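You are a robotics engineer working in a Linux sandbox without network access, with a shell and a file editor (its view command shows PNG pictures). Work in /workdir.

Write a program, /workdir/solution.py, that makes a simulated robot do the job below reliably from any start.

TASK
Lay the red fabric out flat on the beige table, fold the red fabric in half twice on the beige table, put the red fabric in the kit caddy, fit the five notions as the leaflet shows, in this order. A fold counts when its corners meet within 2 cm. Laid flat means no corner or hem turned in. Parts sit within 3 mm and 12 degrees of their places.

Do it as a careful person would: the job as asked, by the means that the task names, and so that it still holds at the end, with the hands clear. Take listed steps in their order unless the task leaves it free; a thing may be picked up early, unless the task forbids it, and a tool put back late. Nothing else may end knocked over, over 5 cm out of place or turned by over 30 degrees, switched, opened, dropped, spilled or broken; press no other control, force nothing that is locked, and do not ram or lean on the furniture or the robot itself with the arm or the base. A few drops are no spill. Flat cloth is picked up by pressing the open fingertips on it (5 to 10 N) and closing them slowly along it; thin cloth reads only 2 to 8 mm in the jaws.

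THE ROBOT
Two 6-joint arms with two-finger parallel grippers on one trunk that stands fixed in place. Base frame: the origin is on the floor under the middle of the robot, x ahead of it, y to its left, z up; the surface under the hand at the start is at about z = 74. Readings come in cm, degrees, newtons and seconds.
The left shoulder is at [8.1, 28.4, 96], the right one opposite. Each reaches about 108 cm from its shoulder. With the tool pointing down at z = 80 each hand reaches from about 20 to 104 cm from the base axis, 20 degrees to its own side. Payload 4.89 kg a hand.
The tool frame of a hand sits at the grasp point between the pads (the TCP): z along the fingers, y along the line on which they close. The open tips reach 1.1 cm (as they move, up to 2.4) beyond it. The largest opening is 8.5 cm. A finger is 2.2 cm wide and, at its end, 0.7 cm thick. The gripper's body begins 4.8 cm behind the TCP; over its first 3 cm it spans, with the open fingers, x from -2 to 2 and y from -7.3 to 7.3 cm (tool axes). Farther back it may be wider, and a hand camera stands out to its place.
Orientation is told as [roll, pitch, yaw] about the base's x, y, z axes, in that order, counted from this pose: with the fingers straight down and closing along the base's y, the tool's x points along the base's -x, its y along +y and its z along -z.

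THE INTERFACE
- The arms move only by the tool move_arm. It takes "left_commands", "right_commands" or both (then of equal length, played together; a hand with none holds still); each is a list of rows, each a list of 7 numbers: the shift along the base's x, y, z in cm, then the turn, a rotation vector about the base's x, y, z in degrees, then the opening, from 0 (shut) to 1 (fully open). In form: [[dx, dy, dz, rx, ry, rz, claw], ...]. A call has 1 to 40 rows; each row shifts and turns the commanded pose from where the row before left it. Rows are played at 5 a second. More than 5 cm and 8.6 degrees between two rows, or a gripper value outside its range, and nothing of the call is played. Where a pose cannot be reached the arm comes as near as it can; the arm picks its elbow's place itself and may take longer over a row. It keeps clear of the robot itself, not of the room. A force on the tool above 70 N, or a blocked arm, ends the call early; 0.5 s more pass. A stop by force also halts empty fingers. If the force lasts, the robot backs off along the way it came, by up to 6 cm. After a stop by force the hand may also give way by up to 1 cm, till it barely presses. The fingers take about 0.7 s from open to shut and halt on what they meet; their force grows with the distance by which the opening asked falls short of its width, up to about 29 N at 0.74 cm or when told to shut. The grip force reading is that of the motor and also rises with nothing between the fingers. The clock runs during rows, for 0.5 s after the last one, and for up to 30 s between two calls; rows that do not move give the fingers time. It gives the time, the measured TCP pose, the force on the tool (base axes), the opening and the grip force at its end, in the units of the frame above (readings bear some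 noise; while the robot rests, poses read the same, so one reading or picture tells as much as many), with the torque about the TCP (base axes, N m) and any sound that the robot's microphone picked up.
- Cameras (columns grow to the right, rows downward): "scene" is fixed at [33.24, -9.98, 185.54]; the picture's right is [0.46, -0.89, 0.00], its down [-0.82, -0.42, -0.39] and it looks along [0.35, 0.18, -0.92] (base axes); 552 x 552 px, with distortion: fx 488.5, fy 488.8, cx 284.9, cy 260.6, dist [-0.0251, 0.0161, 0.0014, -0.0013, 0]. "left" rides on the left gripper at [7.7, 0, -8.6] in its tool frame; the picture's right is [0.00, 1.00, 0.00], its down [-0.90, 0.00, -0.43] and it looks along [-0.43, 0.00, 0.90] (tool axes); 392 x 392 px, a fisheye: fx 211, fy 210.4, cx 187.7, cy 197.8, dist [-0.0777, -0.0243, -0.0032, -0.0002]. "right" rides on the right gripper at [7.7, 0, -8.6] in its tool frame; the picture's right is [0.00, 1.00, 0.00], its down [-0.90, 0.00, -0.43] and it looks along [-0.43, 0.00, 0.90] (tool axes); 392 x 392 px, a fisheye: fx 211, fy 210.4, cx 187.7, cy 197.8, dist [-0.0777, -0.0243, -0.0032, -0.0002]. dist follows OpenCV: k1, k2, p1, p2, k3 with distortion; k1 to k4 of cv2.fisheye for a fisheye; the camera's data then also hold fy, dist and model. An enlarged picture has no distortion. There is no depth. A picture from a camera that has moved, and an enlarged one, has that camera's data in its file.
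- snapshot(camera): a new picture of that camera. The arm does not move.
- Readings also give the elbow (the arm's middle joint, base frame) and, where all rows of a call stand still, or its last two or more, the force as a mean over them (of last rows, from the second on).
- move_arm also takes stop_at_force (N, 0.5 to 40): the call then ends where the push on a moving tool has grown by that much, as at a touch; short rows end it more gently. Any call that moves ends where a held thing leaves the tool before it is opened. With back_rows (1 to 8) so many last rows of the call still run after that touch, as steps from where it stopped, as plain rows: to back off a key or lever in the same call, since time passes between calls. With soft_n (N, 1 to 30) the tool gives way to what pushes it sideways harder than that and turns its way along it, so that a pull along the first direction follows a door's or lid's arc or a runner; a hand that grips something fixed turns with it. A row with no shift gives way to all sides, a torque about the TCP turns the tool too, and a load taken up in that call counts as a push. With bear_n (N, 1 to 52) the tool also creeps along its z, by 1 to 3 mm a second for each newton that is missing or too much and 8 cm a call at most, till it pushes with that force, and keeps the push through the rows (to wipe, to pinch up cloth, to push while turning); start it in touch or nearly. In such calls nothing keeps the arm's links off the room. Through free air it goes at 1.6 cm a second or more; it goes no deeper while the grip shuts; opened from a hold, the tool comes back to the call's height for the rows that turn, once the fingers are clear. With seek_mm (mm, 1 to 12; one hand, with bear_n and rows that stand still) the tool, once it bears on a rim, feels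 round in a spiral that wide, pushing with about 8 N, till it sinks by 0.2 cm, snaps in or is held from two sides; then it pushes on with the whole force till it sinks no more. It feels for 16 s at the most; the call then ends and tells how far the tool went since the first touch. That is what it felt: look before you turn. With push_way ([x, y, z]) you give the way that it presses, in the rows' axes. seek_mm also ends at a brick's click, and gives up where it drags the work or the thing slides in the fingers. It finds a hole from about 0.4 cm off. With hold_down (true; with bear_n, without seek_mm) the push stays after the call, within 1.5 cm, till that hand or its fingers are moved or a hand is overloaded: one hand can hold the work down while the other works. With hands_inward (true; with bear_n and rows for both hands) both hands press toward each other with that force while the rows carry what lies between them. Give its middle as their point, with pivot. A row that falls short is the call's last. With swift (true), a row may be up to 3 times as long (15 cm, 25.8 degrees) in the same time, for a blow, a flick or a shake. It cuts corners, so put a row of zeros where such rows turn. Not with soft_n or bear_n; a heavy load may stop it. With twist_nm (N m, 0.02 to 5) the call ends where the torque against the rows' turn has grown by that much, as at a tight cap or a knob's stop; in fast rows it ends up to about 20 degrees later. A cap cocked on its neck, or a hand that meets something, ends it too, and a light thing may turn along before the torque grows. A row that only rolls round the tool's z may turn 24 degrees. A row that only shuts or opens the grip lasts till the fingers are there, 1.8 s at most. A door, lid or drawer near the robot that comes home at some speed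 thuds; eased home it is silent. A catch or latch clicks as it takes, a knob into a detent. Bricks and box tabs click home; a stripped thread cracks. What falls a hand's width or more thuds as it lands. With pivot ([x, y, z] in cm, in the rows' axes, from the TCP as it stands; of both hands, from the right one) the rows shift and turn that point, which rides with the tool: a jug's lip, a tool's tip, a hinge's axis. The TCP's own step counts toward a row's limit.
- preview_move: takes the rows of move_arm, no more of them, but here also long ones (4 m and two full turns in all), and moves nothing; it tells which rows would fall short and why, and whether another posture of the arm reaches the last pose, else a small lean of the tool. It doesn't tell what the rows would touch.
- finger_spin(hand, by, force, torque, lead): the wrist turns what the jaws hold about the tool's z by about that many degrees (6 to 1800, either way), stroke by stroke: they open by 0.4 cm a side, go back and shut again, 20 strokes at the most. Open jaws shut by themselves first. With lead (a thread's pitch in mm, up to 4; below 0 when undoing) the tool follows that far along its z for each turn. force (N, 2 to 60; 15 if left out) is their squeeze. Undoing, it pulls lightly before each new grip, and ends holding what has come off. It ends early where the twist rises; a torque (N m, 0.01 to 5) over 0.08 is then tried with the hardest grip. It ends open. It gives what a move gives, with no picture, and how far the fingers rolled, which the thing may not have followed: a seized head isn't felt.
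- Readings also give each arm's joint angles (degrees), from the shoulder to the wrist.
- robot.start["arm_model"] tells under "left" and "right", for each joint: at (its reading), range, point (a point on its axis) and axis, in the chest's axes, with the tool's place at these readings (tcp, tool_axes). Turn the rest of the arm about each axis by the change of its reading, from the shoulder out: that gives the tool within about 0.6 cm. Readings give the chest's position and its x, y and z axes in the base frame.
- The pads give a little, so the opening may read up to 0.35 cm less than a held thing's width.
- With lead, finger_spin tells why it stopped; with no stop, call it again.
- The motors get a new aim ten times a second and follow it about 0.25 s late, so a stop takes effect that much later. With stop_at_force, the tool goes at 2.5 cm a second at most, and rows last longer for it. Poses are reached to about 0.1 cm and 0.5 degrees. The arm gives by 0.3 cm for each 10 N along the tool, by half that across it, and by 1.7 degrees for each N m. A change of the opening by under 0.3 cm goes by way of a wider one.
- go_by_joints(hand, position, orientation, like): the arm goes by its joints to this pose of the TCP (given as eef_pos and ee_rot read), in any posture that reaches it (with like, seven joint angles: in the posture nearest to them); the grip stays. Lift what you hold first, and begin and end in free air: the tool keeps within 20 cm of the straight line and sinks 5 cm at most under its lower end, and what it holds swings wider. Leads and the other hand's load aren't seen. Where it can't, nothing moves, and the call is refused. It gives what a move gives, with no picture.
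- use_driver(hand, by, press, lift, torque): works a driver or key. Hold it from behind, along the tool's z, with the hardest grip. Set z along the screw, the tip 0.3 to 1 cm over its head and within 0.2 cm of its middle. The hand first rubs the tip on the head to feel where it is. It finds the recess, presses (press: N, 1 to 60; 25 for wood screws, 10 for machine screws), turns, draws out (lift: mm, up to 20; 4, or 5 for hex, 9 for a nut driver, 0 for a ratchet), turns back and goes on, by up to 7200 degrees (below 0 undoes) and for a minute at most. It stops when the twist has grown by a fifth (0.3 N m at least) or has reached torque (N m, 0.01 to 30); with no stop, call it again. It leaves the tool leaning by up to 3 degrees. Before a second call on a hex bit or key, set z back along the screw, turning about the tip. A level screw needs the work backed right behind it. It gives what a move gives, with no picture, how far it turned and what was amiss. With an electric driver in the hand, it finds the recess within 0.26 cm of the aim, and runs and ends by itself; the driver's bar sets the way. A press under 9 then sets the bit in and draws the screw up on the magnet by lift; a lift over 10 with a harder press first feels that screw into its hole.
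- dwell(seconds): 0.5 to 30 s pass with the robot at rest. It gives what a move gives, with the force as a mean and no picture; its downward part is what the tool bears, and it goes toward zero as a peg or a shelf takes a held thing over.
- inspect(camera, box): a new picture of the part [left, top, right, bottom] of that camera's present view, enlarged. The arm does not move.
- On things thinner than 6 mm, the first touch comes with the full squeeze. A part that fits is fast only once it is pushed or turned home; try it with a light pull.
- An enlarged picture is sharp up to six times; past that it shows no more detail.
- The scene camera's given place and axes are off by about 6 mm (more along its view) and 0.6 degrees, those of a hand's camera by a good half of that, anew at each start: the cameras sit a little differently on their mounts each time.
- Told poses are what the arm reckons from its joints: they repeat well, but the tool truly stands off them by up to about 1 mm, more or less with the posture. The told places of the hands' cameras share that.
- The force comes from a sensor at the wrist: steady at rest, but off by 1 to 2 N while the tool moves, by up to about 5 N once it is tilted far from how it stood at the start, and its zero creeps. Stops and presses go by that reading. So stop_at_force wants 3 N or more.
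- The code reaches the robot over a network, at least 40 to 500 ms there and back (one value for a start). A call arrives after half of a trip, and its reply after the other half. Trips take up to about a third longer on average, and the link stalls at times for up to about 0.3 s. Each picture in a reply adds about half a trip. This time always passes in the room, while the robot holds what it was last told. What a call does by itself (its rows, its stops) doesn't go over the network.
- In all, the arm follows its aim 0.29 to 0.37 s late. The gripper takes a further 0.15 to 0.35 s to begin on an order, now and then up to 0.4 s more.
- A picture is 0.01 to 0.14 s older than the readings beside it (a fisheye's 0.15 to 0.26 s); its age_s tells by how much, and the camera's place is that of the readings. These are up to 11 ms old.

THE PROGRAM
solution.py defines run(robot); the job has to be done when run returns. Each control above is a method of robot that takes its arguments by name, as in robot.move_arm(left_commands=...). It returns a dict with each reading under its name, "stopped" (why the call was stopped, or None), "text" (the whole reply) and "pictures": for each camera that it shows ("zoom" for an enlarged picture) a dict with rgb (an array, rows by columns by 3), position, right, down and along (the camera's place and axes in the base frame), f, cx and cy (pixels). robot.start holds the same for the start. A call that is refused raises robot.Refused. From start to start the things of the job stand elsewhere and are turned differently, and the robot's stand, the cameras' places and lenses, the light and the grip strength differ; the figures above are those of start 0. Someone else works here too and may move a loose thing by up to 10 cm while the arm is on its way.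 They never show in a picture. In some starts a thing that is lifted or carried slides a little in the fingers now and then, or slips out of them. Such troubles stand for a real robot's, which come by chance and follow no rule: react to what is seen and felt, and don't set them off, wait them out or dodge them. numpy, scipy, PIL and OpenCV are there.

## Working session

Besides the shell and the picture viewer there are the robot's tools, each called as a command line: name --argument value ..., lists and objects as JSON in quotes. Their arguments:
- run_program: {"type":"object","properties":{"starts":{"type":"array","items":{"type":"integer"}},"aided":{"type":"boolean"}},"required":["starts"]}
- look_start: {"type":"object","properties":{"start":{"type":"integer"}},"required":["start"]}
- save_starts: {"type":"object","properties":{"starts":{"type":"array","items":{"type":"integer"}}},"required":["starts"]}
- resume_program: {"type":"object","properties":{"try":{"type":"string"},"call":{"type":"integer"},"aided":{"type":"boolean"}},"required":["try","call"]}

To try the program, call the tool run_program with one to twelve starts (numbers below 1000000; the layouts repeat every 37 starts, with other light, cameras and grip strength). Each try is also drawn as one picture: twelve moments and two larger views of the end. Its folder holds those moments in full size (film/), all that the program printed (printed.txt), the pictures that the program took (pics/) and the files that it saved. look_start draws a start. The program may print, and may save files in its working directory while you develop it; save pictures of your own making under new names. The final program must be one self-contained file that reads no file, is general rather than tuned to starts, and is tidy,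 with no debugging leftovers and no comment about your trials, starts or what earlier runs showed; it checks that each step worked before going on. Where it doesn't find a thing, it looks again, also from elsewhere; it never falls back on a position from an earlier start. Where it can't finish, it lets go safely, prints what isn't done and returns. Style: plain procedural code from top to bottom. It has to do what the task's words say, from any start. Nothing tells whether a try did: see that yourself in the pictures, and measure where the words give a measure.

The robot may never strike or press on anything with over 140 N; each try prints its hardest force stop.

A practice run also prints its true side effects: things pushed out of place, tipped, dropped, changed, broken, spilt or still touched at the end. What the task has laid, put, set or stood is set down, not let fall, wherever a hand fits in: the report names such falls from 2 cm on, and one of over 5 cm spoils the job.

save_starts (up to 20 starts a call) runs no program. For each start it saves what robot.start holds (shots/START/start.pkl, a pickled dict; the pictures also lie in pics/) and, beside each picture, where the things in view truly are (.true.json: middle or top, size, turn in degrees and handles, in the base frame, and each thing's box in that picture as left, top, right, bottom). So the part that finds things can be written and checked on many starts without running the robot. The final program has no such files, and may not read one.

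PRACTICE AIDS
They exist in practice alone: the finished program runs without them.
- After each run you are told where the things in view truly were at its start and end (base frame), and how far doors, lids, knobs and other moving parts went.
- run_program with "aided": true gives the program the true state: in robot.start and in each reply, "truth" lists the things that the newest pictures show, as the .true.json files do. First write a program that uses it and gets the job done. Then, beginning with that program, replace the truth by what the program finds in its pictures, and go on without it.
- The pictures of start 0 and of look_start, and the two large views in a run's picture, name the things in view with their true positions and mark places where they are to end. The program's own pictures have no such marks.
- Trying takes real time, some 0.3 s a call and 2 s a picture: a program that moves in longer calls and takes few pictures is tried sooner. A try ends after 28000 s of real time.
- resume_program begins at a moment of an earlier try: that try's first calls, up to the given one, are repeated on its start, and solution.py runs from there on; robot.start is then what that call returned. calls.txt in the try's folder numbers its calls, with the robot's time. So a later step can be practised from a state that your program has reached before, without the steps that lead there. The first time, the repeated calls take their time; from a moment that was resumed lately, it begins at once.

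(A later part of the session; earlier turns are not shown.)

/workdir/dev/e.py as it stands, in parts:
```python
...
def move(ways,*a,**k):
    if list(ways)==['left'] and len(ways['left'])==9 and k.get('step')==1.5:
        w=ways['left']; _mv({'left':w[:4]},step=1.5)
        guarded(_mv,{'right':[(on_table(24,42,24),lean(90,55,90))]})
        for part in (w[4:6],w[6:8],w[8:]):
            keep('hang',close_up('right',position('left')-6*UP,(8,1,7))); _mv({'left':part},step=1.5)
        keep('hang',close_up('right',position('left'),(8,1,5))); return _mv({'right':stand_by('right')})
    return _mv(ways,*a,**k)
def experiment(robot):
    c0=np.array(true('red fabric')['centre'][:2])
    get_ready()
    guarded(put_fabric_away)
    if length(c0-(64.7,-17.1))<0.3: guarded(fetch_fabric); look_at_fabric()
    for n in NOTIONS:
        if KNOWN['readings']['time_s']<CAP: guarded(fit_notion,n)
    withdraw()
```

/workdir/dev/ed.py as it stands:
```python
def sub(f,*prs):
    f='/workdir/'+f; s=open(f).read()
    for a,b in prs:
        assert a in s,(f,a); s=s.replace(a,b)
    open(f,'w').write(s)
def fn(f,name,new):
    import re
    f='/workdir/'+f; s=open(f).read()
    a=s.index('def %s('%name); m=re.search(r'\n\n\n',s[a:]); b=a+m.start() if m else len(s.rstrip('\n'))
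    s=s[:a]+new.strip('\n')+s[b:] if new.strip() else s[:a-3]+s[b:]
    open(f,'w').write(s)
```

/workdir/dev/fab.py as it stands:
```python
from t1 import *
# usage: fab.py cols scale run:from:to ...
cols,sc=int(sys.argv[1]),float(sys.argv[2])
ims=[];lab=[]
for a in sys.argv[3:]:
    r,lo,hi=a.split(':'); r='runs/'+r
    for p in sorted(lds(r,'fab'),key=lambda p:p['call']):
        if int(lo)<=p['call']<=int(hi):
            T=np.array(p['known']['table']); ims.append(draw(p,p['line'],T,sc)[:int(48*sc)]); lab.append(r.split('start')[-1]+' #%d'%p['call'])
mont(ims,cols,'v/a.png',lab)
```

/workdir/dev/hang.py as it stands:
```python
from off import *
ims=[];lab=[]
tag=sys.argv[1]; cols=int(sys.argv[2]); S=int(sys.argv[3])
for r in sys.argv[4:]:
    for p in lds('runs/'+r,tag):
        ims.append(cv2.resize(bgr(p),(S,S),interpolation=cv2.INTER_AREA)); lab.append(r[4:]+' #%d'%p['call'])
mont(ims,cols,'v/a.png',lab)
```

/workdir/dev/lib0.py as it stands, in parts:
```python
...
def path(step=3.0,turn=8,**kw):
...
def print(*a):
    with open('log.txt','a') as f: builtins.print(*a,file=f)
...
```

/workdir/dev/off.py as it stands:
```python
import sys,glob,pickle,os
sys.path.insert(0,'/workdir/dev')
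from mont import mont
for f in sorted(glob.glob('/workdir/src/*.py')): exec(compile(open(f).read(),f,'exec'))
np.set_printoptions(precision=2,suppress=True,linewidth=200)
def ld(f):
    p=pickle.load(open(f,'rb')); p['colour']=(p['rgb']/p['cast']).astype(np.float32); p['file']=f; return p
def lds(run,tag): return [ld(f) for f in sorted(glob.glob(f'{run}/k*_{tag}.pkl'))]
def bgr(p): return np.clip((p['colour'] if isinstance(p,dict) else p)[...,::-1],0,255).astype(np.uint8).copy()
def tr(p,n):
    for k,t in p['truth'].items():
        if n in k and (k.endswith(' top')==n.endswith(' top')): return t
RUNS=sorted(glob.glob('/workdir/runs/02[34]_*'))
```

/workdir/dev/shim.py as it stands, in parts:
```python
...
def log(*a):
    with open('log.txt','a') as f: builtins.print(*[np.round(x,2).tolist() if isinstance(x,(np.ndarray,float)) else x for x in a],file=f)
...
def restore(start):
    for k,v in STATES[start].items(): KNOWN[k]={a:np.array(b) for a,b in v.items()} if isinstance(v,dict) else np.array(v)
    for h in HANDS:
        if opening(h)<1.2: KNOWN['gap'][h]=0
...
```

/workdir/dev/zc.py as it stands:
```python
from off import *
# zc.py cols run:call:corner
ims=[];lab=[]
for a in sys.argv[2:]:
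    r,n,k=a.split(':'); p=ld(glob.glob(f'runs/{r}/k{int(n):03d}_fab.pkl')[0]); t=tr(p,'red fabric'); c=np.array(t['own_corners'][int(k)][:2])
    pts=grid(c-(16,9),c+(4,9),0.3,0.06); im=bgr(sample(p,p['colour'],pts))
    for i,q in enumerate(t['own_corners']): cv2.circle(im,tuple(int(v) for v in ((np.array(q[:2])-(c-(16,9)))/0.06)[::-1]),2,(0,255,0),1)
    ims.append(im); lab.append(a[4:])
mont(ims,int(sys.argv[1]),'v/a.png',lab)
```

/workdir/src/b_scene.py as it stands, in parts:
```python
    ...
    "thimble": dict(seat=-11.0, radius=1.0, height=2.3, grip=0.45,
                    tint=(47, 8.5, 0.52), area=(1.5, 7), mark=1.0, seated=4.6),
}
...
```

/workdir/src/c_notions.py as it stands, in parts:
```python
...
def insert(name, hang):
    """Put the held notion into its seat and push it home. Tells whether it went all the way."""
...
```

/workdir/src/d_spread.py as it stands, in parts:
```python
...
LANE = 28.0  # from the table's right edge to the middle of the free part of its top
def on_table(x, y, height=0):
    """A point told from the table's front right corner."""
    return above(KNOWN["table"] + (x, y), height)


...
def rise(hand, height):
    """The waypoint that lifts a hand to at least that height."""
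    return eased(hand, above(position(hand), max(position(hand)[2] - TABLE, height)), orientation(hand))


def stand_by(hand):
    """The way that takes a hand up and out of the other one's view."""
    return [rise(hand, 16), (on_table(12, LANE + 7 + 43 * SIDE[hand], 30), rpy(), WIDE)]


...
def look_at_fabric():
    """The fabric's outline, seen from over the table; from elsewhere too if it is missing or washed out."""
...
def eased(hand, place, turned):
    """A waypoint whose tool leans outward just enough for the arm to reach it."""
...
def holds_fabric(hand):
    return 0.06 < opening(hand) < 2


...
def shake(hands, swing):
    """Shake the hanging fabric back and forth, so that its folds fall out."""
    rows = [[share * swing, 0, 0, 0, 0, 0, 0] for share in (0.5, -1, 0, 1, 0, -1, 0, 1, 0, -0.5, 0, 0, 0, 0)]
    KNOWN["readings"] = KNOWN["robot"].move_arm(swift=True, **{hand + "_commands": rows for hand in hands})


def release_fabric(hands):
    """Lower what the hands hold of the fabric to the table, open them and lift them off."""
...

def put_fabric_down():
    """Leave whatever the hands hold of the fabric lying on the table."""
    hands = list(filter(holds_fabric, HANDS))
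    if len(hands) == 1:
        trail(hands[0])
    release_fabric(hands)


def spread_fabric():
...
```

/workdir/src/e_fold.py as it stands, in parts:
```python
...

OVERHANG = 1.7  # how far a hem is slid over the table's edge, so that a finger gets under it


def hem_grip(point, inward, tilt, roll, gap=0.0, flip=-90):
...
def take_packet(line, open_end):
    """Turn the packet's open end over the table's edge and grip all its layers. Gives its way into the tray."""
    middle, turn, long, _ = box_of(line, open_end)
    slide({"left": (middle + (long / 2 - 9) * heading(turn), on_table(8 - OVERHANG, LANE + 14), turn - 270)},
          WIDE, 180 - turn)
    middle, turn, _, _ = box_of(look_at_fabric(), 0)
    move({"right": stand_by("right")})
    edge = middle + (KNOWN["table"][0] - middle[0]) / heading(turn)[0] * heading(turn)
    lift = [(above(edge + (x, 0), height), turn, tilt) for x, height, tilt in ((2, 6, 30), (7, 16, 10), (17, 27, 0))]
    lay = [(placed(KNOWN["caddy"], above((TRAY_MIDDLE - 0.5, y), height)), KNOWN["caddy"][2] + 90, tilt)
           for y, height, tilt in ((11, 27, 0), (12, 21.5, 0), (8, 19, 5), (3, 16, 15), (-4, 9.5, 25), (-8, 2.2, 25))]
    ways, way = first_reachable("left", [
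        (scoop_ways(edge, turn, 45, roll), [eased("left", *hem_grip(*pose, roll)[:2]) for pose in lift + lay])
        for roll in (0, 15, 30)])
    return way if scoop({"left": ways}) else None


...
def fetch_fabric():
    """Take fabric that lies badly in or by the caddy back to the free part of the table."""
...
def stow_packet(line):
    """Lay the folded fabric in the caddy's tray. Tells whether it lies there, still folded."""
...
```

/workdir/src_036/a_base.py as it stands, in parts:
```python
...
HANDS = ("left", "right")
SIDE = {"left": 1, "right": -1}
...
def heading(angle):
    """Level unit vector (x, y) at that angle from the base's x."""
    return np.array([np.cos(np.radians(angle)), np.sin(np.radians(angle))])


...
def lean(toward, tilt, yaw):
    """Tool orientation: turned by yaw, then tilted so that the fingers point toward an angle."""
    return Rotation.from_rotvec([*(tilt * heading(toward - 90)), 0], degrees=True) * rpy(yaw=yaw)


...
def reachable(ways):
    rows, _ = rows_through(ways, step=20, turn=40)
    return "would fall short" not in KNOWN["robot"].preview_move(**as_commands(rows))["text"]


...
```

```bash
cd /workdir && python3 - <<'E'
import sys; sys.path.insert(0,'dev')
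from ed import *
sub('src/b_scene.py',('mark=1.0, seated=4.6','mark=1.0, seated=3.7'))
E
for r in runs/0[23]*; do [ -f $r/log.txt ] || continue; n=$(grep -c "^> insert" $r/log.txt); [ $n -gt 0 ] && echo -n "$(basename $r | sed s/_start/_/):$n "; done; echo; grep -A4 "left the tool" runs/0[23]*/log.txt | grep -E "left the tool|> insert|> set_aside" | cut -c1-135
```

```text
033_11:4 033_13:1 033_19:1 033_3:3 033_7:1 034_0:7 034_13:6 034_16:5 034_19:5 034_3:5 034_5:5 034_7:6 034_9:5 036_1:6 036_13:5 036_16:5 036_17:6 036_2:5 036_3:6 036_4:9 036_5:5 036_8:5 036_9:9 037_0:6 037_10:5 037_12:5 037_14:5 037_15:5 037_16:5 037_17:5 037_18:5 037_19:5 037_6:2 037_7:5 037_8:5 
runs/025_start12/log.txt:  #71 t=92 l5 [54.76, 40.57, 77.46] [0.1, 0.0, 90.2] F[-0.1, 0.2, 0.2] o4.93 stopped in row 3 (left hand): the
runs/034_start13/log.txt:  #714 t=1639 l35 [46.96, 40.71, 79.73] [-0.2, 0.2, 90.3] F[-1.5, -0.6, 0.7] o0.00 stopped in row 18 (left han
runs/034_start13/log.txt-> insert #715 t1644 chalk liner 5.0 -> False [2.97, 0.0]
runs/034_start9/log.txt:  #261 t=480 r5 [46.16, -27.99, 76.77] [-0.2, -0.2, 23.3] F[-0.5, -0.3, -0.4] o0.00 stopped in row 5 (right han
runs/036_start0/log.txt:  #237 t=535 l5 [54.45, -10.54, 90.5] [-0.2, -0.6, -24.6] F[0.9, -0.1, -1.0] o0.07 r5 [62.68, -39.94, 99.83] [-
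runs/036_start1/log.txt:  #429 t=829 l1 [55.82, 24.02, 81.75] [-0.2, 0.2, 90.1] F[0.9, 0.0, 0.5] o0.00 stopped in row 1 (left hand): th
runs/036_start1/log.txt-> insert #429 t829 thimble 2.83 -> False [4.92, 0.0]
runs/036_start17/log.txt:  #377 t=801 l16 [65.71, 39.34, 80.71] [-0.1, -0.2, 89.7] F[-0.2, 0.0, 0.2] o0.00 stopped in row 11 (left hand
runs/036_start17/log.txt-> insert #378 t803 pincushion 3.3 -> False [3.34, 0.0]
runs/036_start4/log.txt:  #108 t=163 r15 [67.79, -25.0, 120.76] [-25.9, -11.3, 92.7] F[2.3, -0.3, -1.3] o0.00 stopped in row 14 (right 
runs/036_start6/log.txt:  #195 t=403 l7 [57.37, -11.66, 105.61] [0.1, -44.4, -89.8] F[-0.8, 1.8, 0.1] o0.22 r7 [57.26, -29.96, 135.96] 
runs/037_start0/log.txt:  #542 t=1219 l32 [57.81, 21.1, 80.28] [0.0, -0.1, 89.9] F[0.2, -0.3, -0.3] o0.00 stopped in row 16 (left hand)
runs/037_start0/log.txt-> insert #543 t1223 thimble 2.83 -> False [4.91, 0.0]
runs/037_start15/log.txt:  #115 t=170 l14 [64.95, 7.62, 110.21] [-0.1, 0.2, -90.3] F[1.3, -0.3, -0.8] o0.00 r14 [64.85, -41.58, 110.05]
runs/037_start17/log.txt:  #508 t=1030 l40 [70.54, 14.2, 81.71] [-0.2, -0.1, 90.0] F[0.3, 0.2, 0.4] o0.00 stopped in row 40 (left hand)
runs/037_start17/log.txt-> insert #508 t1030 thimble 2.83 -> False [4.88, 0.0]
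runs/037_start18/log.txt:  #346 t=677 l5 [52.5, 35.57, 77.5] [-0.1, 0.3, 89.9] F[0.1, 0.6, -0.2] o4.93 stopped in row 3 (left hand): th
```

```bash
cd /workdir && cat > dev/fin.py <<'E'
import sys,re,glob,numpy as np
np.set_printoptions(precision=1,suppress=True)
for r in sorted(sum((glob.glob('runs/%s_*'%a) for a in sys.argv[1:]),[])):
    out=[]
    for l in open(r+'/log.txt'):
        if l.startswith('TRUE look'): C=np.array(eval(re.search(r'\[\[.*\]\]',l).group(0)))
        if l.startswith('> spread_fabric'):
            c=C.mean(0); order=[int(np.argmax((C-c)[:,:2]@d)) for d in((1,-1),(-1,-1),(-1,1),(1,1))]; out=['%s flat z%s'%(order,C[order,2]-74)]
        if l.startswith('> has_size'):
            D=C[order]; d=D[:,None]-D[None]
            if np.linalg.norm(d,axis=2).max()>20: out.append('F1 R%s L%s'%((D[1]-D[0]),(D[2]-D[3])))
            else: out.append('z%s h%.1f d%.1f'%(D[:,2]-D[:,2].min(),np.linalg.norm(d[...,:2],axis=2).max(),np.linalg.norm(d,axis=2).max()))
    print(r[5:].replace('start',''),' | '.join(out))
E
python3 dev/fin.py 036 037
```

```text
036_0 [0, 3, 2, 1] flat z[0.1 0.1 0.1 0.1] | F1 R[0.1 0.2 1.1] L[ 0.2 -0.1  0.2] | z[0.9 0.3 0.2 0. ] h0.4 d0.9 | z[0.9 0.2 0.1 0. ] h0.8 d1.2
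036_1 [0, 3, 2, 1] flat z[0.1 0.4 0.1 0.1] | F1 R[0.3 0.3 0. ] L[ 0.3 -0.4  0.4] | z[0.4 0.3 0.1 0. ] h0.8 d0.8 | z[0.4 0.3 0.1 0. ] h1.0 d1.1
036_13 [0, 3, 2, 1] flat z[0.1 0.1 0.1 0.2] | F1 R[0.5 0.4 0. ] L[ 0.  -0.1  0.2] | z[0.6 0.2 0.1 0. ] h0.8 d1.0 | z[0.9 0.4 0.3 0. ] h0.6 d1.1
036_16 [0, 3, 2, 1] flat z[0.1 0.1 0.4 0.1] | F1 R[-1.1  1.4  0.1] L[ 0.1 -0.2  0.1] | z[0.5 0.3 0.  0. ] h1.8 d1.9 | z[1.7 1.  0.1 0. ] h1.6 d1.8
036_17 [0, 3, 2, 1] flat z[0.1 0.8 0.9 1.4] | F1 R[-1.   1.3  0.1] L[ 1.5 -1.3  0. ] | z[0.7 0.5 0.  0. ] h1.7 d1.8 | z[1.3 0.8 0.  0. ] h2.0 d2.4
036_2 [3, 0, 1, 2] flat z[0.1 0.1 0.1 0.1] | F1 R[0.7 0.3 0. ] L[ 0.  -0.1  0.9] | z[0.6 0.3 0.2 0. ] h0.7 d0.9 | z[0.9 0.5 0.4 0. ] h0.7 d1.0
036_3 [0, 3, 2, 1] flat z[0.1 0.4 0.3 0.1] | F1 R[0.1 0.3 0. ] L[ 0.1 -0.3  0. ] | z[0.4 0.3 0.1 0. ] h0.5 d0.5 | z[0.4 0.4 0.1 0. ] h0.5 d0.6
036_4 [0, 3, 2, 1] flat z[0.1 0.1 1.7 1.5] | F1 R[0.8 0.6 0. ] L[-0.1  0.2  0. ] | z[1.3 0.3 0.  0. ] h1.4 d1.9 | z[1.8 0.5 0.1 0. ] h0.5 d1.8
036_5 [0, 3, 2, 1] flat z[0.1 0.1 0.9 1.4] | F1 R[0.6 0.6 0.1] L[0.2 0.1 0. ] | z[0.2 0.1 0.  0. ] h0.6 d0.6 | z[0.4 0.3 0.1 0. ] h0.5 d0.6
036_6 [0, 3, 2, 1] flat z[0.1 0.1 0.3 0.1] | F1 R[0.5 0.2 0. ] L[ 0.4 -0.3  0.1] | z[0.8 0.2 0.  0. ] h0.7 d1.1 | z[2.  1.2 0.6 0. ] h3.5 d3.8
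036_8 [0, 3, 2, 1] flat z[0.1 0.1 0.4 0.1] | F1 R[-0.8  0.7  0.1] L[ 0.2 -0.3  0.3] | z[0.6 0.6 0.  0. ] h0.9 d1.1 | z[0.7 0.9 0.1 0. ] h1.1 d1.1
036_9 [0, 3, 2, 1] flat z[0.1 0.1 0.1 0.1] | F1 R[0.7 0.5 0.4] L[ 0.9 -0.3  0.4] | z[1.  0.3 0.3 0. ] h1.1 d1.5 | z[0.9 0.5 0.5 0. ] h1.5 d1.7
037_0 [2, 1, 0, 3] flat z[1.  0.1 0.1 0.1] | F1 R[-0.2  0.3  0. ] L[-0.2 -0.4  0.1] | z[0.  0.  0.1 0. ] h0.9 d0.9 | z[0.2 0.1 0.2 0. ] h0.5 d0.6
037_10 [0, 3, 2, 1] flat z[0.1 0.1 0.3 1.9] | F1 R[0.3 0.4 0.1] L[ 0.9 -0.5  0.1] | z[0.3 0.1 0.  0. ] h1.0 d1.1 | z[0.6 0.  0.1 0.1] h1.7 d1.7
037_12 
037_14 [0, 3, 2, 1] flat z[0.1 0.7 0.1 0.1] | F1 R[0.1 0.3 0. ] L[0.1 0.2 0.8] | z[1.8 0.7 0.4 0. ] h0.7 d1.8 | z[2.1 1.  0.6 0. ] h1.2 d2.4
037_15 [0, 3, 2, 1] flat z[0.1 0.1 1.4 0.1] | F1 R[0.1 0.6 0.7] L[-0.3  0.1  0. ] | z[0.6 0.  0.  0. ] h0.9 d1.1 | z[0.9 0.1 0.1 0. ] h0.7 d1.2
037_16 [0, 3, 2, 1] flat z[0.4 0.1 0.3 1. ] | F1 R[0.3 0.3 0.4] L[-0.1 -0.2  0.1] | z[0.6 0.3 0.1 0. ] h0.7 d0.8 | z[0.6 0.2 0.  0. ] h2.3 d2.3
037_17 [0, 3, 2, 1] flat z[0.1 0.1 0.6 0.7] | F1 R[ 0.4 -0.1  0.1] L[0.  0.1 0.1] | z[1.1 0.4 0.1 0. ] h0.8 d1.4 | z[1.  0.3 0.1 0. ] h0.9 d1.2
037_18 [0, 3, 2, 1] flat z[0.1 0.1 0.2 0.1] | F1 R[0.2 0.4 0.2] L[ 0.2 -0.2  0.1] | z[0.8 0.1 0.  0. ] h0.6 d1.0 | z[1.  0.1 0.1 0. ] h1.1 d1.4
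037_19 [0, 3, 2, 1] flat z[0.1 0.1 0.1 0.8] | F1 R[0.3 0.5 0.3] L[0.4 0.2 0.5] | z[0.6 0.5 0.4 0. ] h0.5 d0.7 | z[0.6 0.5 0.4 0. ] h1.2 d1.3
037_6 [0, 3, 2, 1] flat z[0.1 0.8 0.1 0.1] | F1 R[1.2 0.5 0. ] L[-0.1  0.3  0.4] | z[1.1 0.6 0.2 0. ] h1.5 d1.9 | z[2.6 2.2 2.  0. ] h2.5 d3.3
037_7 [2, 1, 0, 3] flat z[0.1 0.6 1.3 1.5] | F1 R[0.3 0.3 0.2] L[0.1 0.1 0. ] | z[0.7 0.5 0.  0. ] h0.5 d0.7 | z[1.5 1.1 0.1 0. ] h0.6 d1.6
037_8 [0, 3, 2, 1] flat z[0.1 0.7 0.1 0.1] | F1 R[1.  0.2 0. ] L[-0.2 -0.2  0.5] | z[0.3 0.5 0.4 0. ] h2.0 d2.0 | z[1.8 2.1 1.3 0. ] h5.1 d5.3
```

```bash
cd /workdir && cat dev/b.sh; tail -c 300 dev/states.py; ls dev; python3 - <<'E'
import sys; sys.path.insert(0,'dev')
from ed import *
sub('src/e_fold.py',('''OVERHANG = 1.7  # how far a hem is slid over the table's edge, so that a finger gets under it
''','''OVERHANG = 1.7  # how far a hem is slid over the table's edge, so that a finger gets under it
OFF_MIDDLE = 2.2  # the packet is gripped this much nearer its four loose corners, so that none of them flops over
'''),
('''    move({"right": stand_by("right")})
    edge = middle''','''    move({"right": stand_by("right")})
    middle += OFF_MIDDLE * heading(turn + 90)
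    edge = middle'''),
('TRAY_MIDDLE - 0.5, y','TRAY_MIDDLE - OFF_MIDDLE, y'))
fn('src/d_spread.py','put_fabric_down','''def put_fabric_down():
    """Leave whatever the hands hold of the fabric lying on the free part of the table."""
    hands = list(filter(holds_fabric, HANDS))
    if len(hands) == 1:
        hand, way = hands[0], ((3, 35), (0, 58), (-8, 56), (-6, 45), (8, 22), (21, 5))
        move({hand: [rise(hand, 15), *(dangling(hand, y, height) for y, height in way)]}, step=3)
    release_fabric(hands)
''')
fn('src/d_spread.py','trail','''def dangling(hand, y, height):
    """A waypoint for the one hand that carries the fabric; y counts from the lane's middle to the hand's side."""
    side = SIDE[hand]
    return eased(hand, on_table(19, LANE + side * y, height), lean(-25 * side, 0.6 * height, -90 * side))


def trail(hand):
    """Let the fabric hang from one hand, then draw it aside so that its lowest tip trails on the table."""
    move({hand: [rise(hand, 15), dangling(hand, 3, 35), dangling(hand, 3, 62)]})
    shake([hand], 9)
    for across in (-10, -5, 0):
        way = ((across, 58), (across + 3, 53), (10, 46), (28, 39), (34 - 4 * SIDE[hand], 30))
        ways = {hand: [dangling(hand, y, height) for y, height in way]}
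        if reachable(ways):
            break
    move(ways, step=3)
    return holds_fabric(hand)
''')
E
```

```text
cd /workdir; python3 - <<'E'
import glob
S={}
for f in sorted(glob.glob('runs/*/log.txt')):
    for l in open(f):
        if l.startswith('STATE'): S[f.split('/')[1]]=eval(l[6:])
open('dev/states.py','w').write('STATES='+repr(S)+'\n')
E
cat src/*.py dev/shim.py dev/states.py dev/e.py > solution.py; python3 -m py_compile solution.py
66], 'right': [-0.19, 0.111, 0.046, -0.227, 0.199, -0.079]}, 'places': {'tape measure': [42.051, 40.644], 'pincushion': [43.451, 22.444], 'chalk liner': [47.51, 34.0], 'glue pen': [43.53, 29.95], 'thimble': [49.251, 28.844]}, 'cast': {'left': [1.079, 1.008, 0.912], 'right': [1.078, 1.002, 0.919]}}}
b.sh
e.py
e_full.py
ed.py
fab.py
fin.py
fo.py
hang.py
heap.py
kin.py
l.sh
last.sh
lay.py
ld.py
lib0.py
mont.py
off.py
r.sh
s.py
shim.py
states.py
t1.py
t2.py
t3.py
t4.py
th.py
th2.py
th3.py
z.py
zc.py
```

```bash
cd /workdir && python3 - <<'E'
s=open('dev/e_full.py').read()
s=s[:s.index('def experiment')]+'''def experiment(robot):
    restore('037_start8')
    stow_packet(look_at_fabric())
    fetch_fabric(); look_at_fabric()
'''
open('dev/e.py','w').write(s)
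E
bash dev/b.sh; sed -n 244,248p runs/037_start8/calls.txt
```

```text
244 452.9 s preview_move
245 455.6 s move_arm
246 455.8 s snapshot
247 456.0 s preview_move
248 457.8 s move_arm
```

resume_program --try "037_start8" --call 245 --aided true

```text
start 8: the program ran to its end; ended at 593 s after 63 calls; force stops 0; side effects: none; picture: runs/038_start8/film.png
truly, at the start (base frame, cm): red fabric middle [64.7, -17.1, 76.2], its own corners [[71.7, -20.7, 76.1], [62.6, -6.5, 75.9], [66.2, -20.0, 78.2], [62.7, -33.9, 74.1]], 20% lying open; beige table top [86.5, 27.0, 74.0], turned 90.0 degrees; kit caddy top [75.3, 30.0, 75.1], turned -90.0 degrees; fabric glue pen middle [57.6, 51.7, 77.6], turned 114.0 degrees; round tape measure middle [50.8, 35.8, 75.4], turned -90.0 degrees; brass thimble middle [52.3, 49.6, 75.1], turned 129.0 degrees; pincushion middle [48.6, 20.6, 76.3], turned -22.0 degrees; chalk liner middle [45.7, 44.4, 77.3], turned 100.0 degrees; black class mat middle [66.0, 30.0, 74.1], turned -90.0 degrees; kit caddy middle [71.2, 30.0, 76.0], turned -90.0 degrees
truly, at the end (base frame, cm): red fabric middle [64.8, -4.5, 75.2], its own corners [[60.8, -8.0, 76.5], [57.8, -15.6, 74.1], [69.4, -15.4, 74.2], [67.8, -12.4, 75.1]], 26% lying open; beige table top [86.5, 27.0, 74.0], turned 90.0 degrees; kit caddy top [75.3, 30.0, 75.1], turned -90.0 degrees; fabric glue pen middle [57.6, 51.7, 77.6], turned 114.0 degrees; round tape measure middle [50.8, 35.8, 75.4], turned -90.0 degrees; brass thimble middle [52.3, 49.6, 75.1], turned 129.0 degrees; pincushion middle [48.6, 20.6, 76.3], turned -22.0 degrees; chalk liner middle [45.7, 44.4, 77.3], turned 100.0 degrees; black class mat middle [66.0, 30.0, 74.1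], turned -90.0 degrees; kit caddy middle [71.2, 30.0, 76.0], turned -90.0 degrees
```

```bash
cd /workdir; python3 dev/hang.py hang 4 380 038_start8; grep -E "^TRUE|^> " runs/038_start8/log.txt | cut -c1-220
```

```text
TRUE look#6 area 351 [[70.3, -0.7, 74.4], [72.2, -1.2, 74.1], [72.0, -1.5, 74.5], [71.5, -0.7, 74.6]] 30:1.2 21:0.5 32:0.9 01:2.0 31:1.0 02:1.9 0.25 76.7
> find_caddy #15 t467 -> None [-10.45, 0.1, 0.01]
TRUE look#24 area 358 [[41.3, 3.1, 73.8], [42.1, 4.8, 72.9], [41.8, 4.7, 74.1], [41.2, 4.2, 73.9]] 30:1.1 21:1.2 32:0.8 01:2.1 31:1.5 02:1.7 0.25 76.4
> scoop #29 t509 {'left': ['..', '..']} -> True 
TRUE look#46 area 345 [[69.6, 18.7, 75.9], [68.2, 18.6, 75.1], [68.3, 18.9, 76.1], [68.7, 18.5, 76.1]] 30:0.9 21:1.0 32:0.6 01:1.6 31:1.1 02:1.3 0.26 77.8
> has_size #46 t548 .. 23.0 15.0 -> True [[23.33, 15.63], [94.69, 22.56, 14.82], 344.73]
> lies_in_tray #46 t548 .. -> True 
TRUE look#50 area 344 [[69.6, 18.7, 75.9], [68.2, 18.6, 75.1], [68.3, 18.9, 76.1], [68.7, 18.5, 76.1]] 30:0.9 21:1.0 32:0.6 01:1.6 31:1.1 02:1.3 0.26 77.8
> pinch #54 t562 left {'place': [74.51, 30.38], 'inward': -90} -> True 
TRUE look#63 area 373 [[60.8, -8.0, 76.5], [57.8, -15.6, 74.1], [69.4, -15.4, 74.2], [67.8, -12.4, 75.1]] 30:8.4 21:11.6 32:3.5 01:8.5 31:10.5 02:11.6 0.26 78.6
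```

View /workdir/v/a.png

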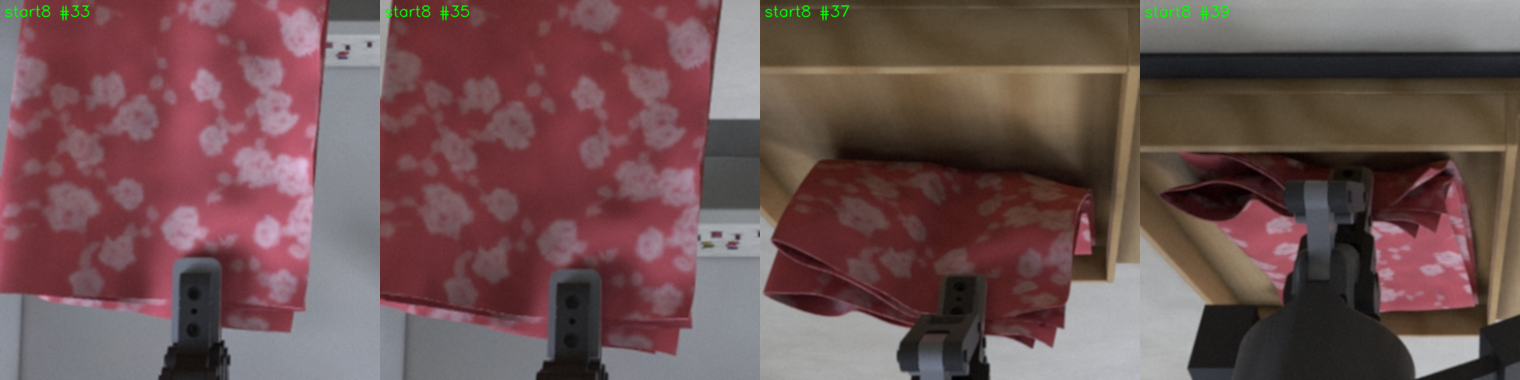

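```bash
cd /workdir && python3 dev/hang.py tip 6 300 037_start14 037_start6 037_start8 037_start7 037_start19 037_start10; grep -E "^  #(27[6-9]|28[0-6]) " runs/037_start14/log.txt | cut -c1-220
```

```text
  #277 t=523 l21 [50.16, -2.24, 80.53] [46.1, -10.6, -100.4] F[0.8, -0.4, -0.2] o6.00 r21 [50.09, -41.16, 80.6] [-45.7, 10.5, 79.2] F[-0.7, -1.4, 2.6] o6.00
  #278 t=527 l18 [54.5, -2.21, 78.39] [46.1, -10.6, -100.9] F[1.0, 0.2, 0.3] o6.00 r18 [54.47, -41.24, 78.34] [-46.3, 10.7, 79.1] F[-1.2, -1.9, 1.6] o6.00
  #279 t=530 l12 [52.04, -2.07, 76.58] [46.1, -10.6, -101.0] F[1.4, 0.1, 0.2] o0.15 r12 [52.01, -41.15, 76.54] [-45.8, 10.5, 79.6] F[-0.8, -1.4, 2.5] o0.15
  #280 t=538 l31 [79.25, -2.03, 77.23] [-21.0, -13.8, -84.5] F[-0.8, 2.0, 0.9] o0.15 r31 [79.19, -41.06, 77.19] [20.8, 14.4, 95.3] F[-0.5, -2.4, -0.6] o0.15
  #283 t=540 l4 [79.25, -2.04, 77.22] [-21.0, -13.8, -84.5] F[-0.5, 1.9, 0.4] o2.08 r4 [79.2, -41.06, 77.17] [20.8, 14.4, 95.3] F[-0.6, -2.4, -0.9] o2.08
  #284 t=543 l10 [83.29, -2.02, 82.87] [-7.5, -22.0, -89.0] F[0.4, 1.6, -0.5] o2.08 r10 [83.21, -41.09, 82.9] [20.8, 14.4, 95.3] F[-0.2, -2.4, -1.7] o2.08
  #285 t=547 l17 [65.38, 28.17, 103.96] [-0.3, 0.0, 0.4] F[1.2, 0.1, 0.3] o8.53 r17 [83.22, -41.07, 90.0] [20.8, 14.4, 95.3] F[-0.3, -2.0, -1.0] o2.08
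```

View /workdir/v/a.png

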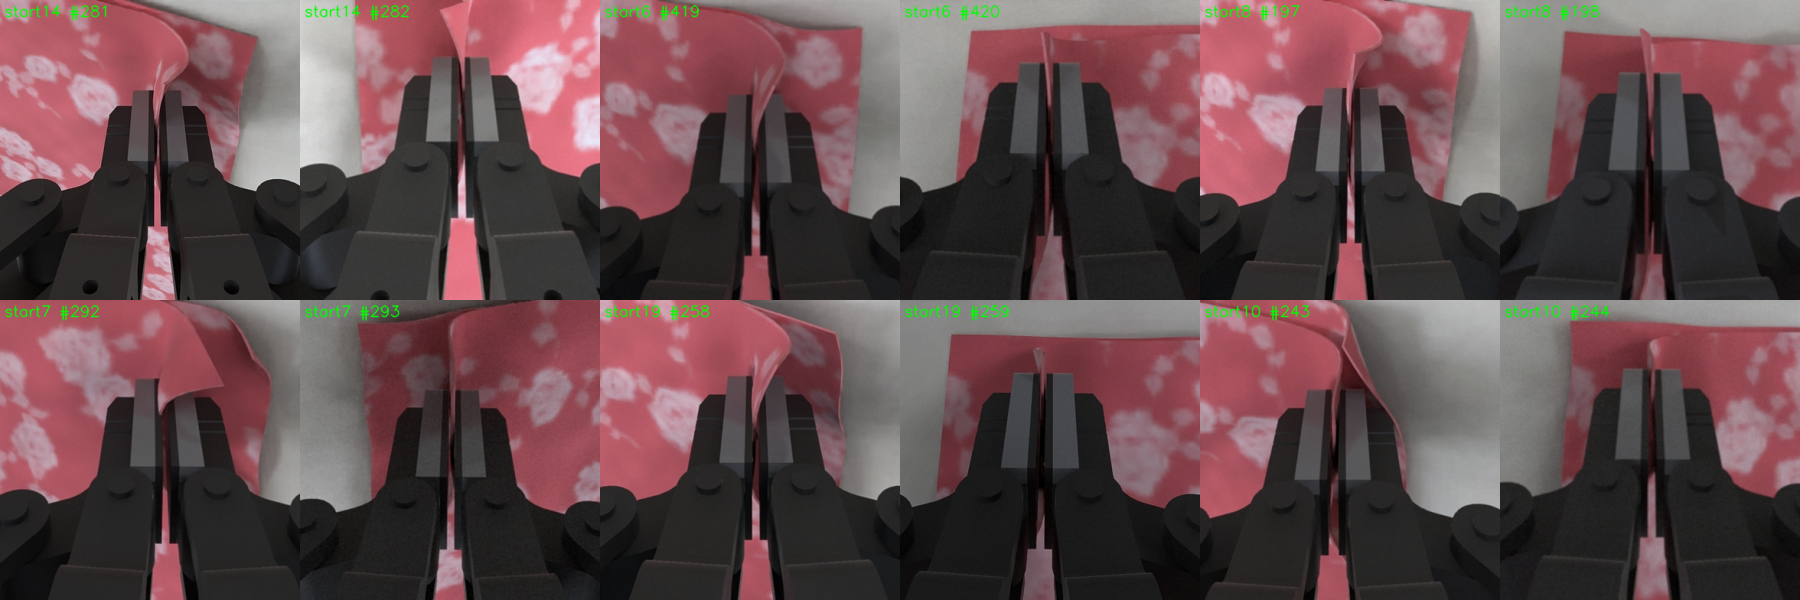

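```bash
cd /workdir && for r in 037_start10 037_start7 037_start15 036_start4 036_start17 036_start5; do echo == $r; grep -E "^TRUE|^> spread" runs/$r/log.txt | grep -B4 "^> spread" | grep TRUE | cut -c6-135; done; python3 dev/fab.py 6 4.2 037_start6:100:390
```

```text
== 037_start10
look#186 area 1248 [[73.8, -41.1, 74.1], [72.6, 3.3, 76.0], [45.4, 4.3, 74.1], [45.6, -38.7, 75.5]] 30:28.3 21:27.3 32:43.0 01:44.
look#193 area 1260 [[74.0, -41.0, 74.1], [72.6, 3.3, 76.0], [45.4, 4.3, 74.1], [46.8, -39.3, 71.2]] 30:27.4 21:27.3 32:43.7 01:44.
look#203 area 1366 [[80.9, -39.5, 74.1], [79.5, 4.3, 76.0], [52.2, 6.6, 74.3], [51.2, -39.1, 74.1]] 30:29.7 21:27.4 32:45.7 01:43.
look#222 area 1370 [[80.9, -39.5, 74.1], [80.5, 4.9, 75.9], [52.2, 6.7, 74.3], [51.2, -39.1, 74.1]] 30:29.7 21:28.4 32:45.8 01:44.
== 037_start7
look#238 area 1243 [[51.9, 3.8, 75.7], [50.4, -38.2, 70.7], [78.2, -40.8, 74.5], [78.1, 3.2, 76.0]] 30:26.2 21:28.2 32:44.0 01:42.
look#245 area 1208 [[50.6, 3.9, 74.3], [50.4, -38.2, 70.7], [78.2, -40.8, 74.5], [78.4, 3.0, 75.9]] 30:27.9 21:28.2 32:43.8 01:42.
look#255 area 1357 [[57.0, 6.2, 75.5], [56.3, -38.6, 75.3], [85.7, -39.5, 74.4], [85.1, 4.5, 76.0]] 30:28.2 21:29.4 32:44.0 01:44.
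look#274 area 1364 [[57.3, 6.7, 75.3], [56.1, -38.4, 74.6], [85.7, -39.6, 74.1], [86.2, 5.3, 75.5]] 30:28.9 21:29.6 32:44.9 01:45.
== 037_start15
look#224 area 1259 [[74.4, -40.3, 74.1], [73.3, 5.4, 74.1], [47.3, 3.2, 76.0], [47.0, -39.2, 71.1]] 30:27.6 21:26.2 32:42.7 01:45.
look#231 area 1230 [[74.4, -40.3, 74.1], [73.7, 5.4, 74.1], [45.8, 3.6, 73.1], [47.3, -39.2, 71.0]] 30:27.3 21:28.0 32:42.9 01:45.
look#241 area 1370 [[80.7, -39.9, 74.1], [81.0, 5.6, 74.1], [52.2, 5.6, 75.7], [51.0, -39.3, 74.1]] 30:29.7 21:28.8 32:44.9 01:45.
look#260 area 1368 [[80.7, -39.9, 74.1], [81.0, 5.6, 74.1], [51.9, 5.9, 75.4], [51.0, -39.4, 74.1]] 30:29.7 21:29.1 32:45.3 01:45.
== 036_start4
look#254 area 1255 [[73.2, -45.7, 74.1], [72.8, -0.5, 75.5], [47.4, -0.8, 76.3], [47.2, -43.1, 70.2]] 30:26.4 21:25.4 32:42.7 01:4
look#261 area 1231 [[73.2, -45.7, 74.1], [72.8, -0.5, 75.5], [46.7, -1.1, 75.9], [47.2, -43.1, 70.2]] 30:26.4 21:26.1 32:42.4 01:4
look#271 area 1358 [[80.8, -44.8, 74.1], [79.5, 0.5, 75.5], [52.3, 0.6, 75.7], [51.2, -44.2, 74.1]] 30:29.6 21:27.2 32:44.8 01:45.
look#291 area 1363 [[81.7, -43.7, 74.1], [81.2, 1.7, 75.5], [53.2, 1.8, 75.7], [52.0, -42.9, 74.1]] 30:29.7 21:28.0 32:44.7 01:45.
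== 036_start17
look#193 area 1268 [[79.2, -45.6, 74.1], [79.1, -1.2, 75.2], [51.6, 0.0, 71.7], [51.2, -44.5, 75.3]] 30:28.0 21:27.7 32:44.6 01:44
look#200 area 1225 [[79.2, -45.5, 74.1], [79.1, -1.2, 75.2], [51.6, -0.1, 71.7], [52.7, -44.4, 70.9]] 30:26.7 21:27.7 32:44.3 01:4
look#210 area 1340 [[85.8, -44.8, 74.1], [85.7, -0.3, 75.2], [57.1, 1.3, 74.8], [56.2, -43.8, 74.8]] 30:29.6 21:28.6 32:45.1 01:44
look#230 area 1341 [[87.9, -41.4, 74.1], [89.9, 2.8, 75.4], [61.8, 6.1, 74.9], [58.4, -38.8, 74.8]] 30:29.6 21:28.3 32:45.0 01:44.
== 036_start5
look#174 area 1266 [[79.2, -30.4, 74.1], [78.6, 14.8, 76.2], [51.7, 14.4, 75.9], [51.9, -28.6, 71.1]] 30:27.5 21:26.9 32:43.3 01:4
look#181 area 1220 [[79.2, -30.4, 74.1], [78.7, 14.8, 76.2], [51.3, 14.6, 75.3], [51.9, -28.6, 71.1]] 30:27.5 21:27.4 32:43.4 01:4
look#191 area 1329 [[86.0, -30.0, 74.1], [85.2, 15.1, 76.2], [57.1, 15.9, 75.1], [56.3, -29.5, 74.1]] 30:29.7 21:28.1 32:45.4 01:4
look#211 area 1335 [[86.5, -29.2, 74.1], [86.8, 16.4, 75.4], [57.9, 16.9, 74.9], [56.8, -28.5, 74.1]] 30:29.7 21:28.9 32:45.4 01:4
```

View /workdir/v/a.png

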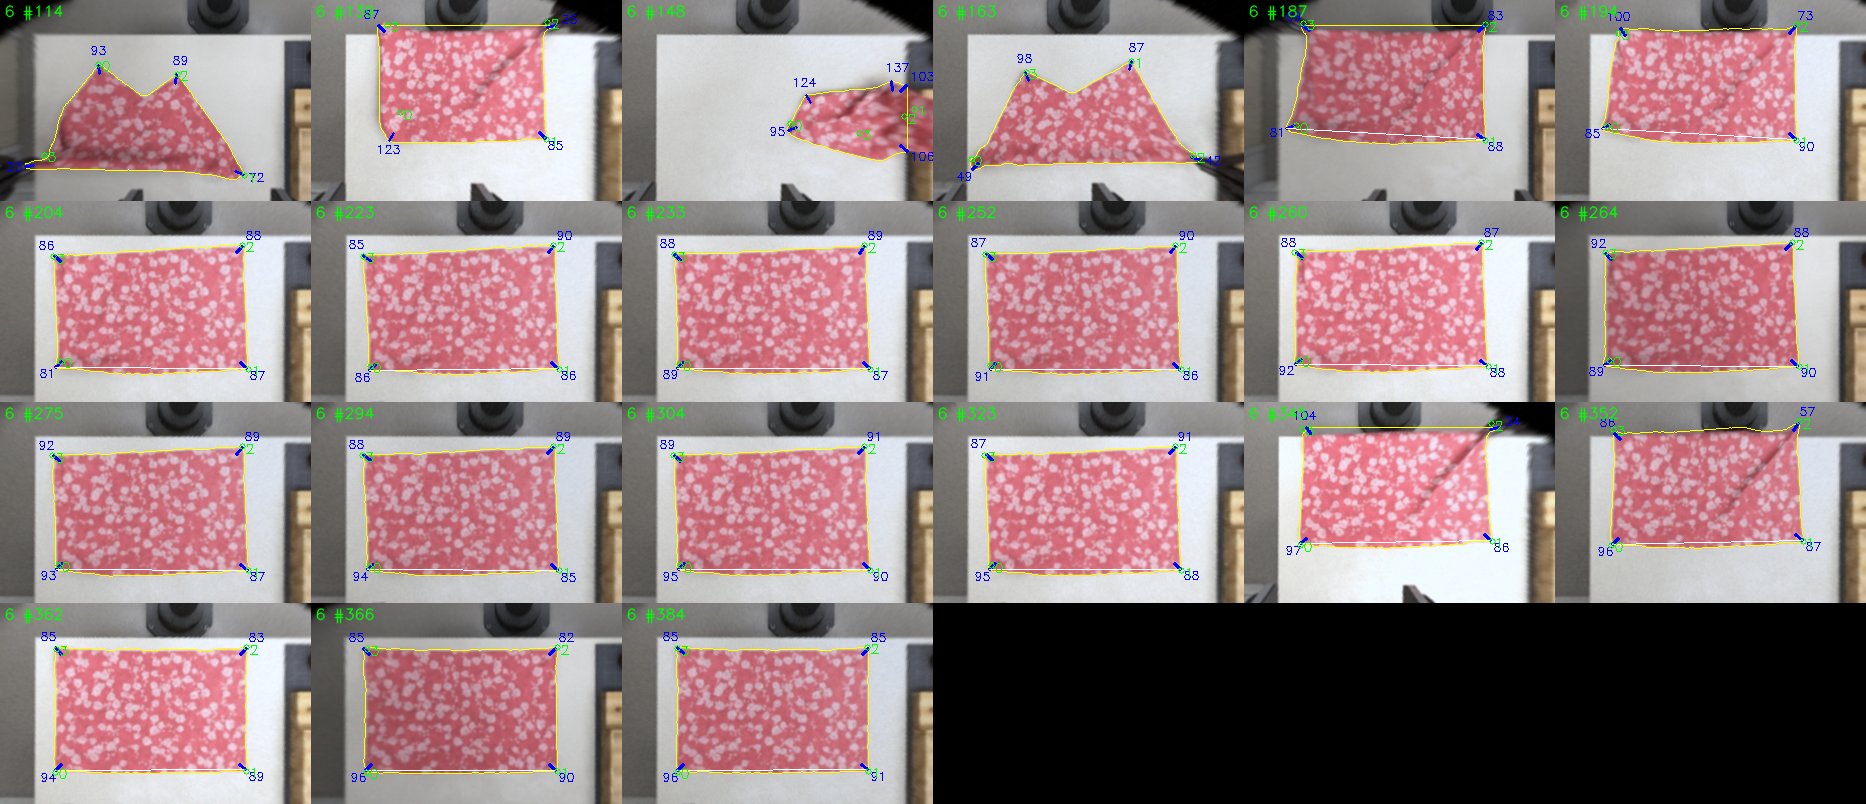

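```bash
cd /workdir && grep -E "^  #(20[3-9]|21[0-9]) " runs/037_start10/log.txt | cut -c1-130; python3 dev/zc.py 4 037_start10:203:1 037_start10:222:1 036_start4:271:1 036_start4:291:1
```

```text
  #204 t=395 r9 [60.31, -53.05, 104.04] [0.0, 0.3, 0.0] F[0.6, -0.2, -0.1] o8.51
  #205 t=398 l14 [79.1, 2.71, 77.8] [-0.3, -0.1, -46.6] F[-0.6, 0.3, -0.6] o0.00
  #206 t=401 l9 [79.08, 2.71, 76.53] [-0.3, -0.1, -46.6] F[-0.2, 0.6, 0.7] o0.00 stopped in row 8 (left hand): the force on the to
  #207 t=404 r12 [77.96, -36.66, 77.73] [0.1, 0.1, 43.4] F[0.7, -0.6, 0.1] o0.00
  #208 t=406 r9 [77.97, -36.78, 76.54] [0.1, 0.1, 43.3] F[0.3, -0.4, 1.3] o0.00 stopped in row 8 (right hand): the force on the to
  #209 t=410 r13 [79.99, -38.92, 76.5] [0.0, 0.0, 43.3] F[0.2, -0.1, 3.8] o0.00
  #210 t=412 l8 [79.1, 2.7, 77.81] [0.2, 0.1, -46.6] F[0.2, -0.2, 0.0] o0.00
  #211 t=414 l9 [79.06, 2.71, 76.53] [0.2, 0.1, -46.6] F[0.5, 0.1, 0.7] o0.00 stopped in row 8 (left hand): the force on the tool 
  #212 t=418 l13 [81.24, 4.76, 76.5] [0.2, 0.0, -46.6] F[-1.0, 0.6, 4.0] o0.00
  #213 t=422 r19 [54.3, -36.04, 77.77] [-0.1, 0.1, -46.4] F[0.3, 0.2, 0.5] o0.00
  #214 t=424 r9 [54.31, -36.11, 76.54] [-0.1, 0.1, -46.4] F[0.8, -0.4, 0.3] o0.00 stopped in row 7 (right hand): the force on the 
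  #215 t=428 r13 [52.15, -38.19, 76.48] [0.0, 0.0, -46.4] F[0.3, 0.8, 8.0] o0.00
  #216 t=432 l19 [55.31, 3.31, 77.78] [0.1, -0.3, 43.2] F[-0.1, 0.5, -0.2] o0.00
  #217 t=435 l9 [55.32, 3.33, 76.55] [0.1, -0.3, 43.2] F[1.0, 0.0, 1.0] o0.00 stopped in row 8 (left hand): the force on the tool 
  #218 t=438 l13 [53.33, 5.51, 76.54] [0.0, -0.3, 43.2] F[-0.6, 1.0, 3.9] o0.00
  #219 t=441 l11 [60.26, 32.96, 103.86] [0.0, 0.4, 0.3] F[-0.4, 0.5, -0.6] o8.51 r11 [52.11, -38.17, 89.94] [-0.1, 0.1, -46.4] F[0
```

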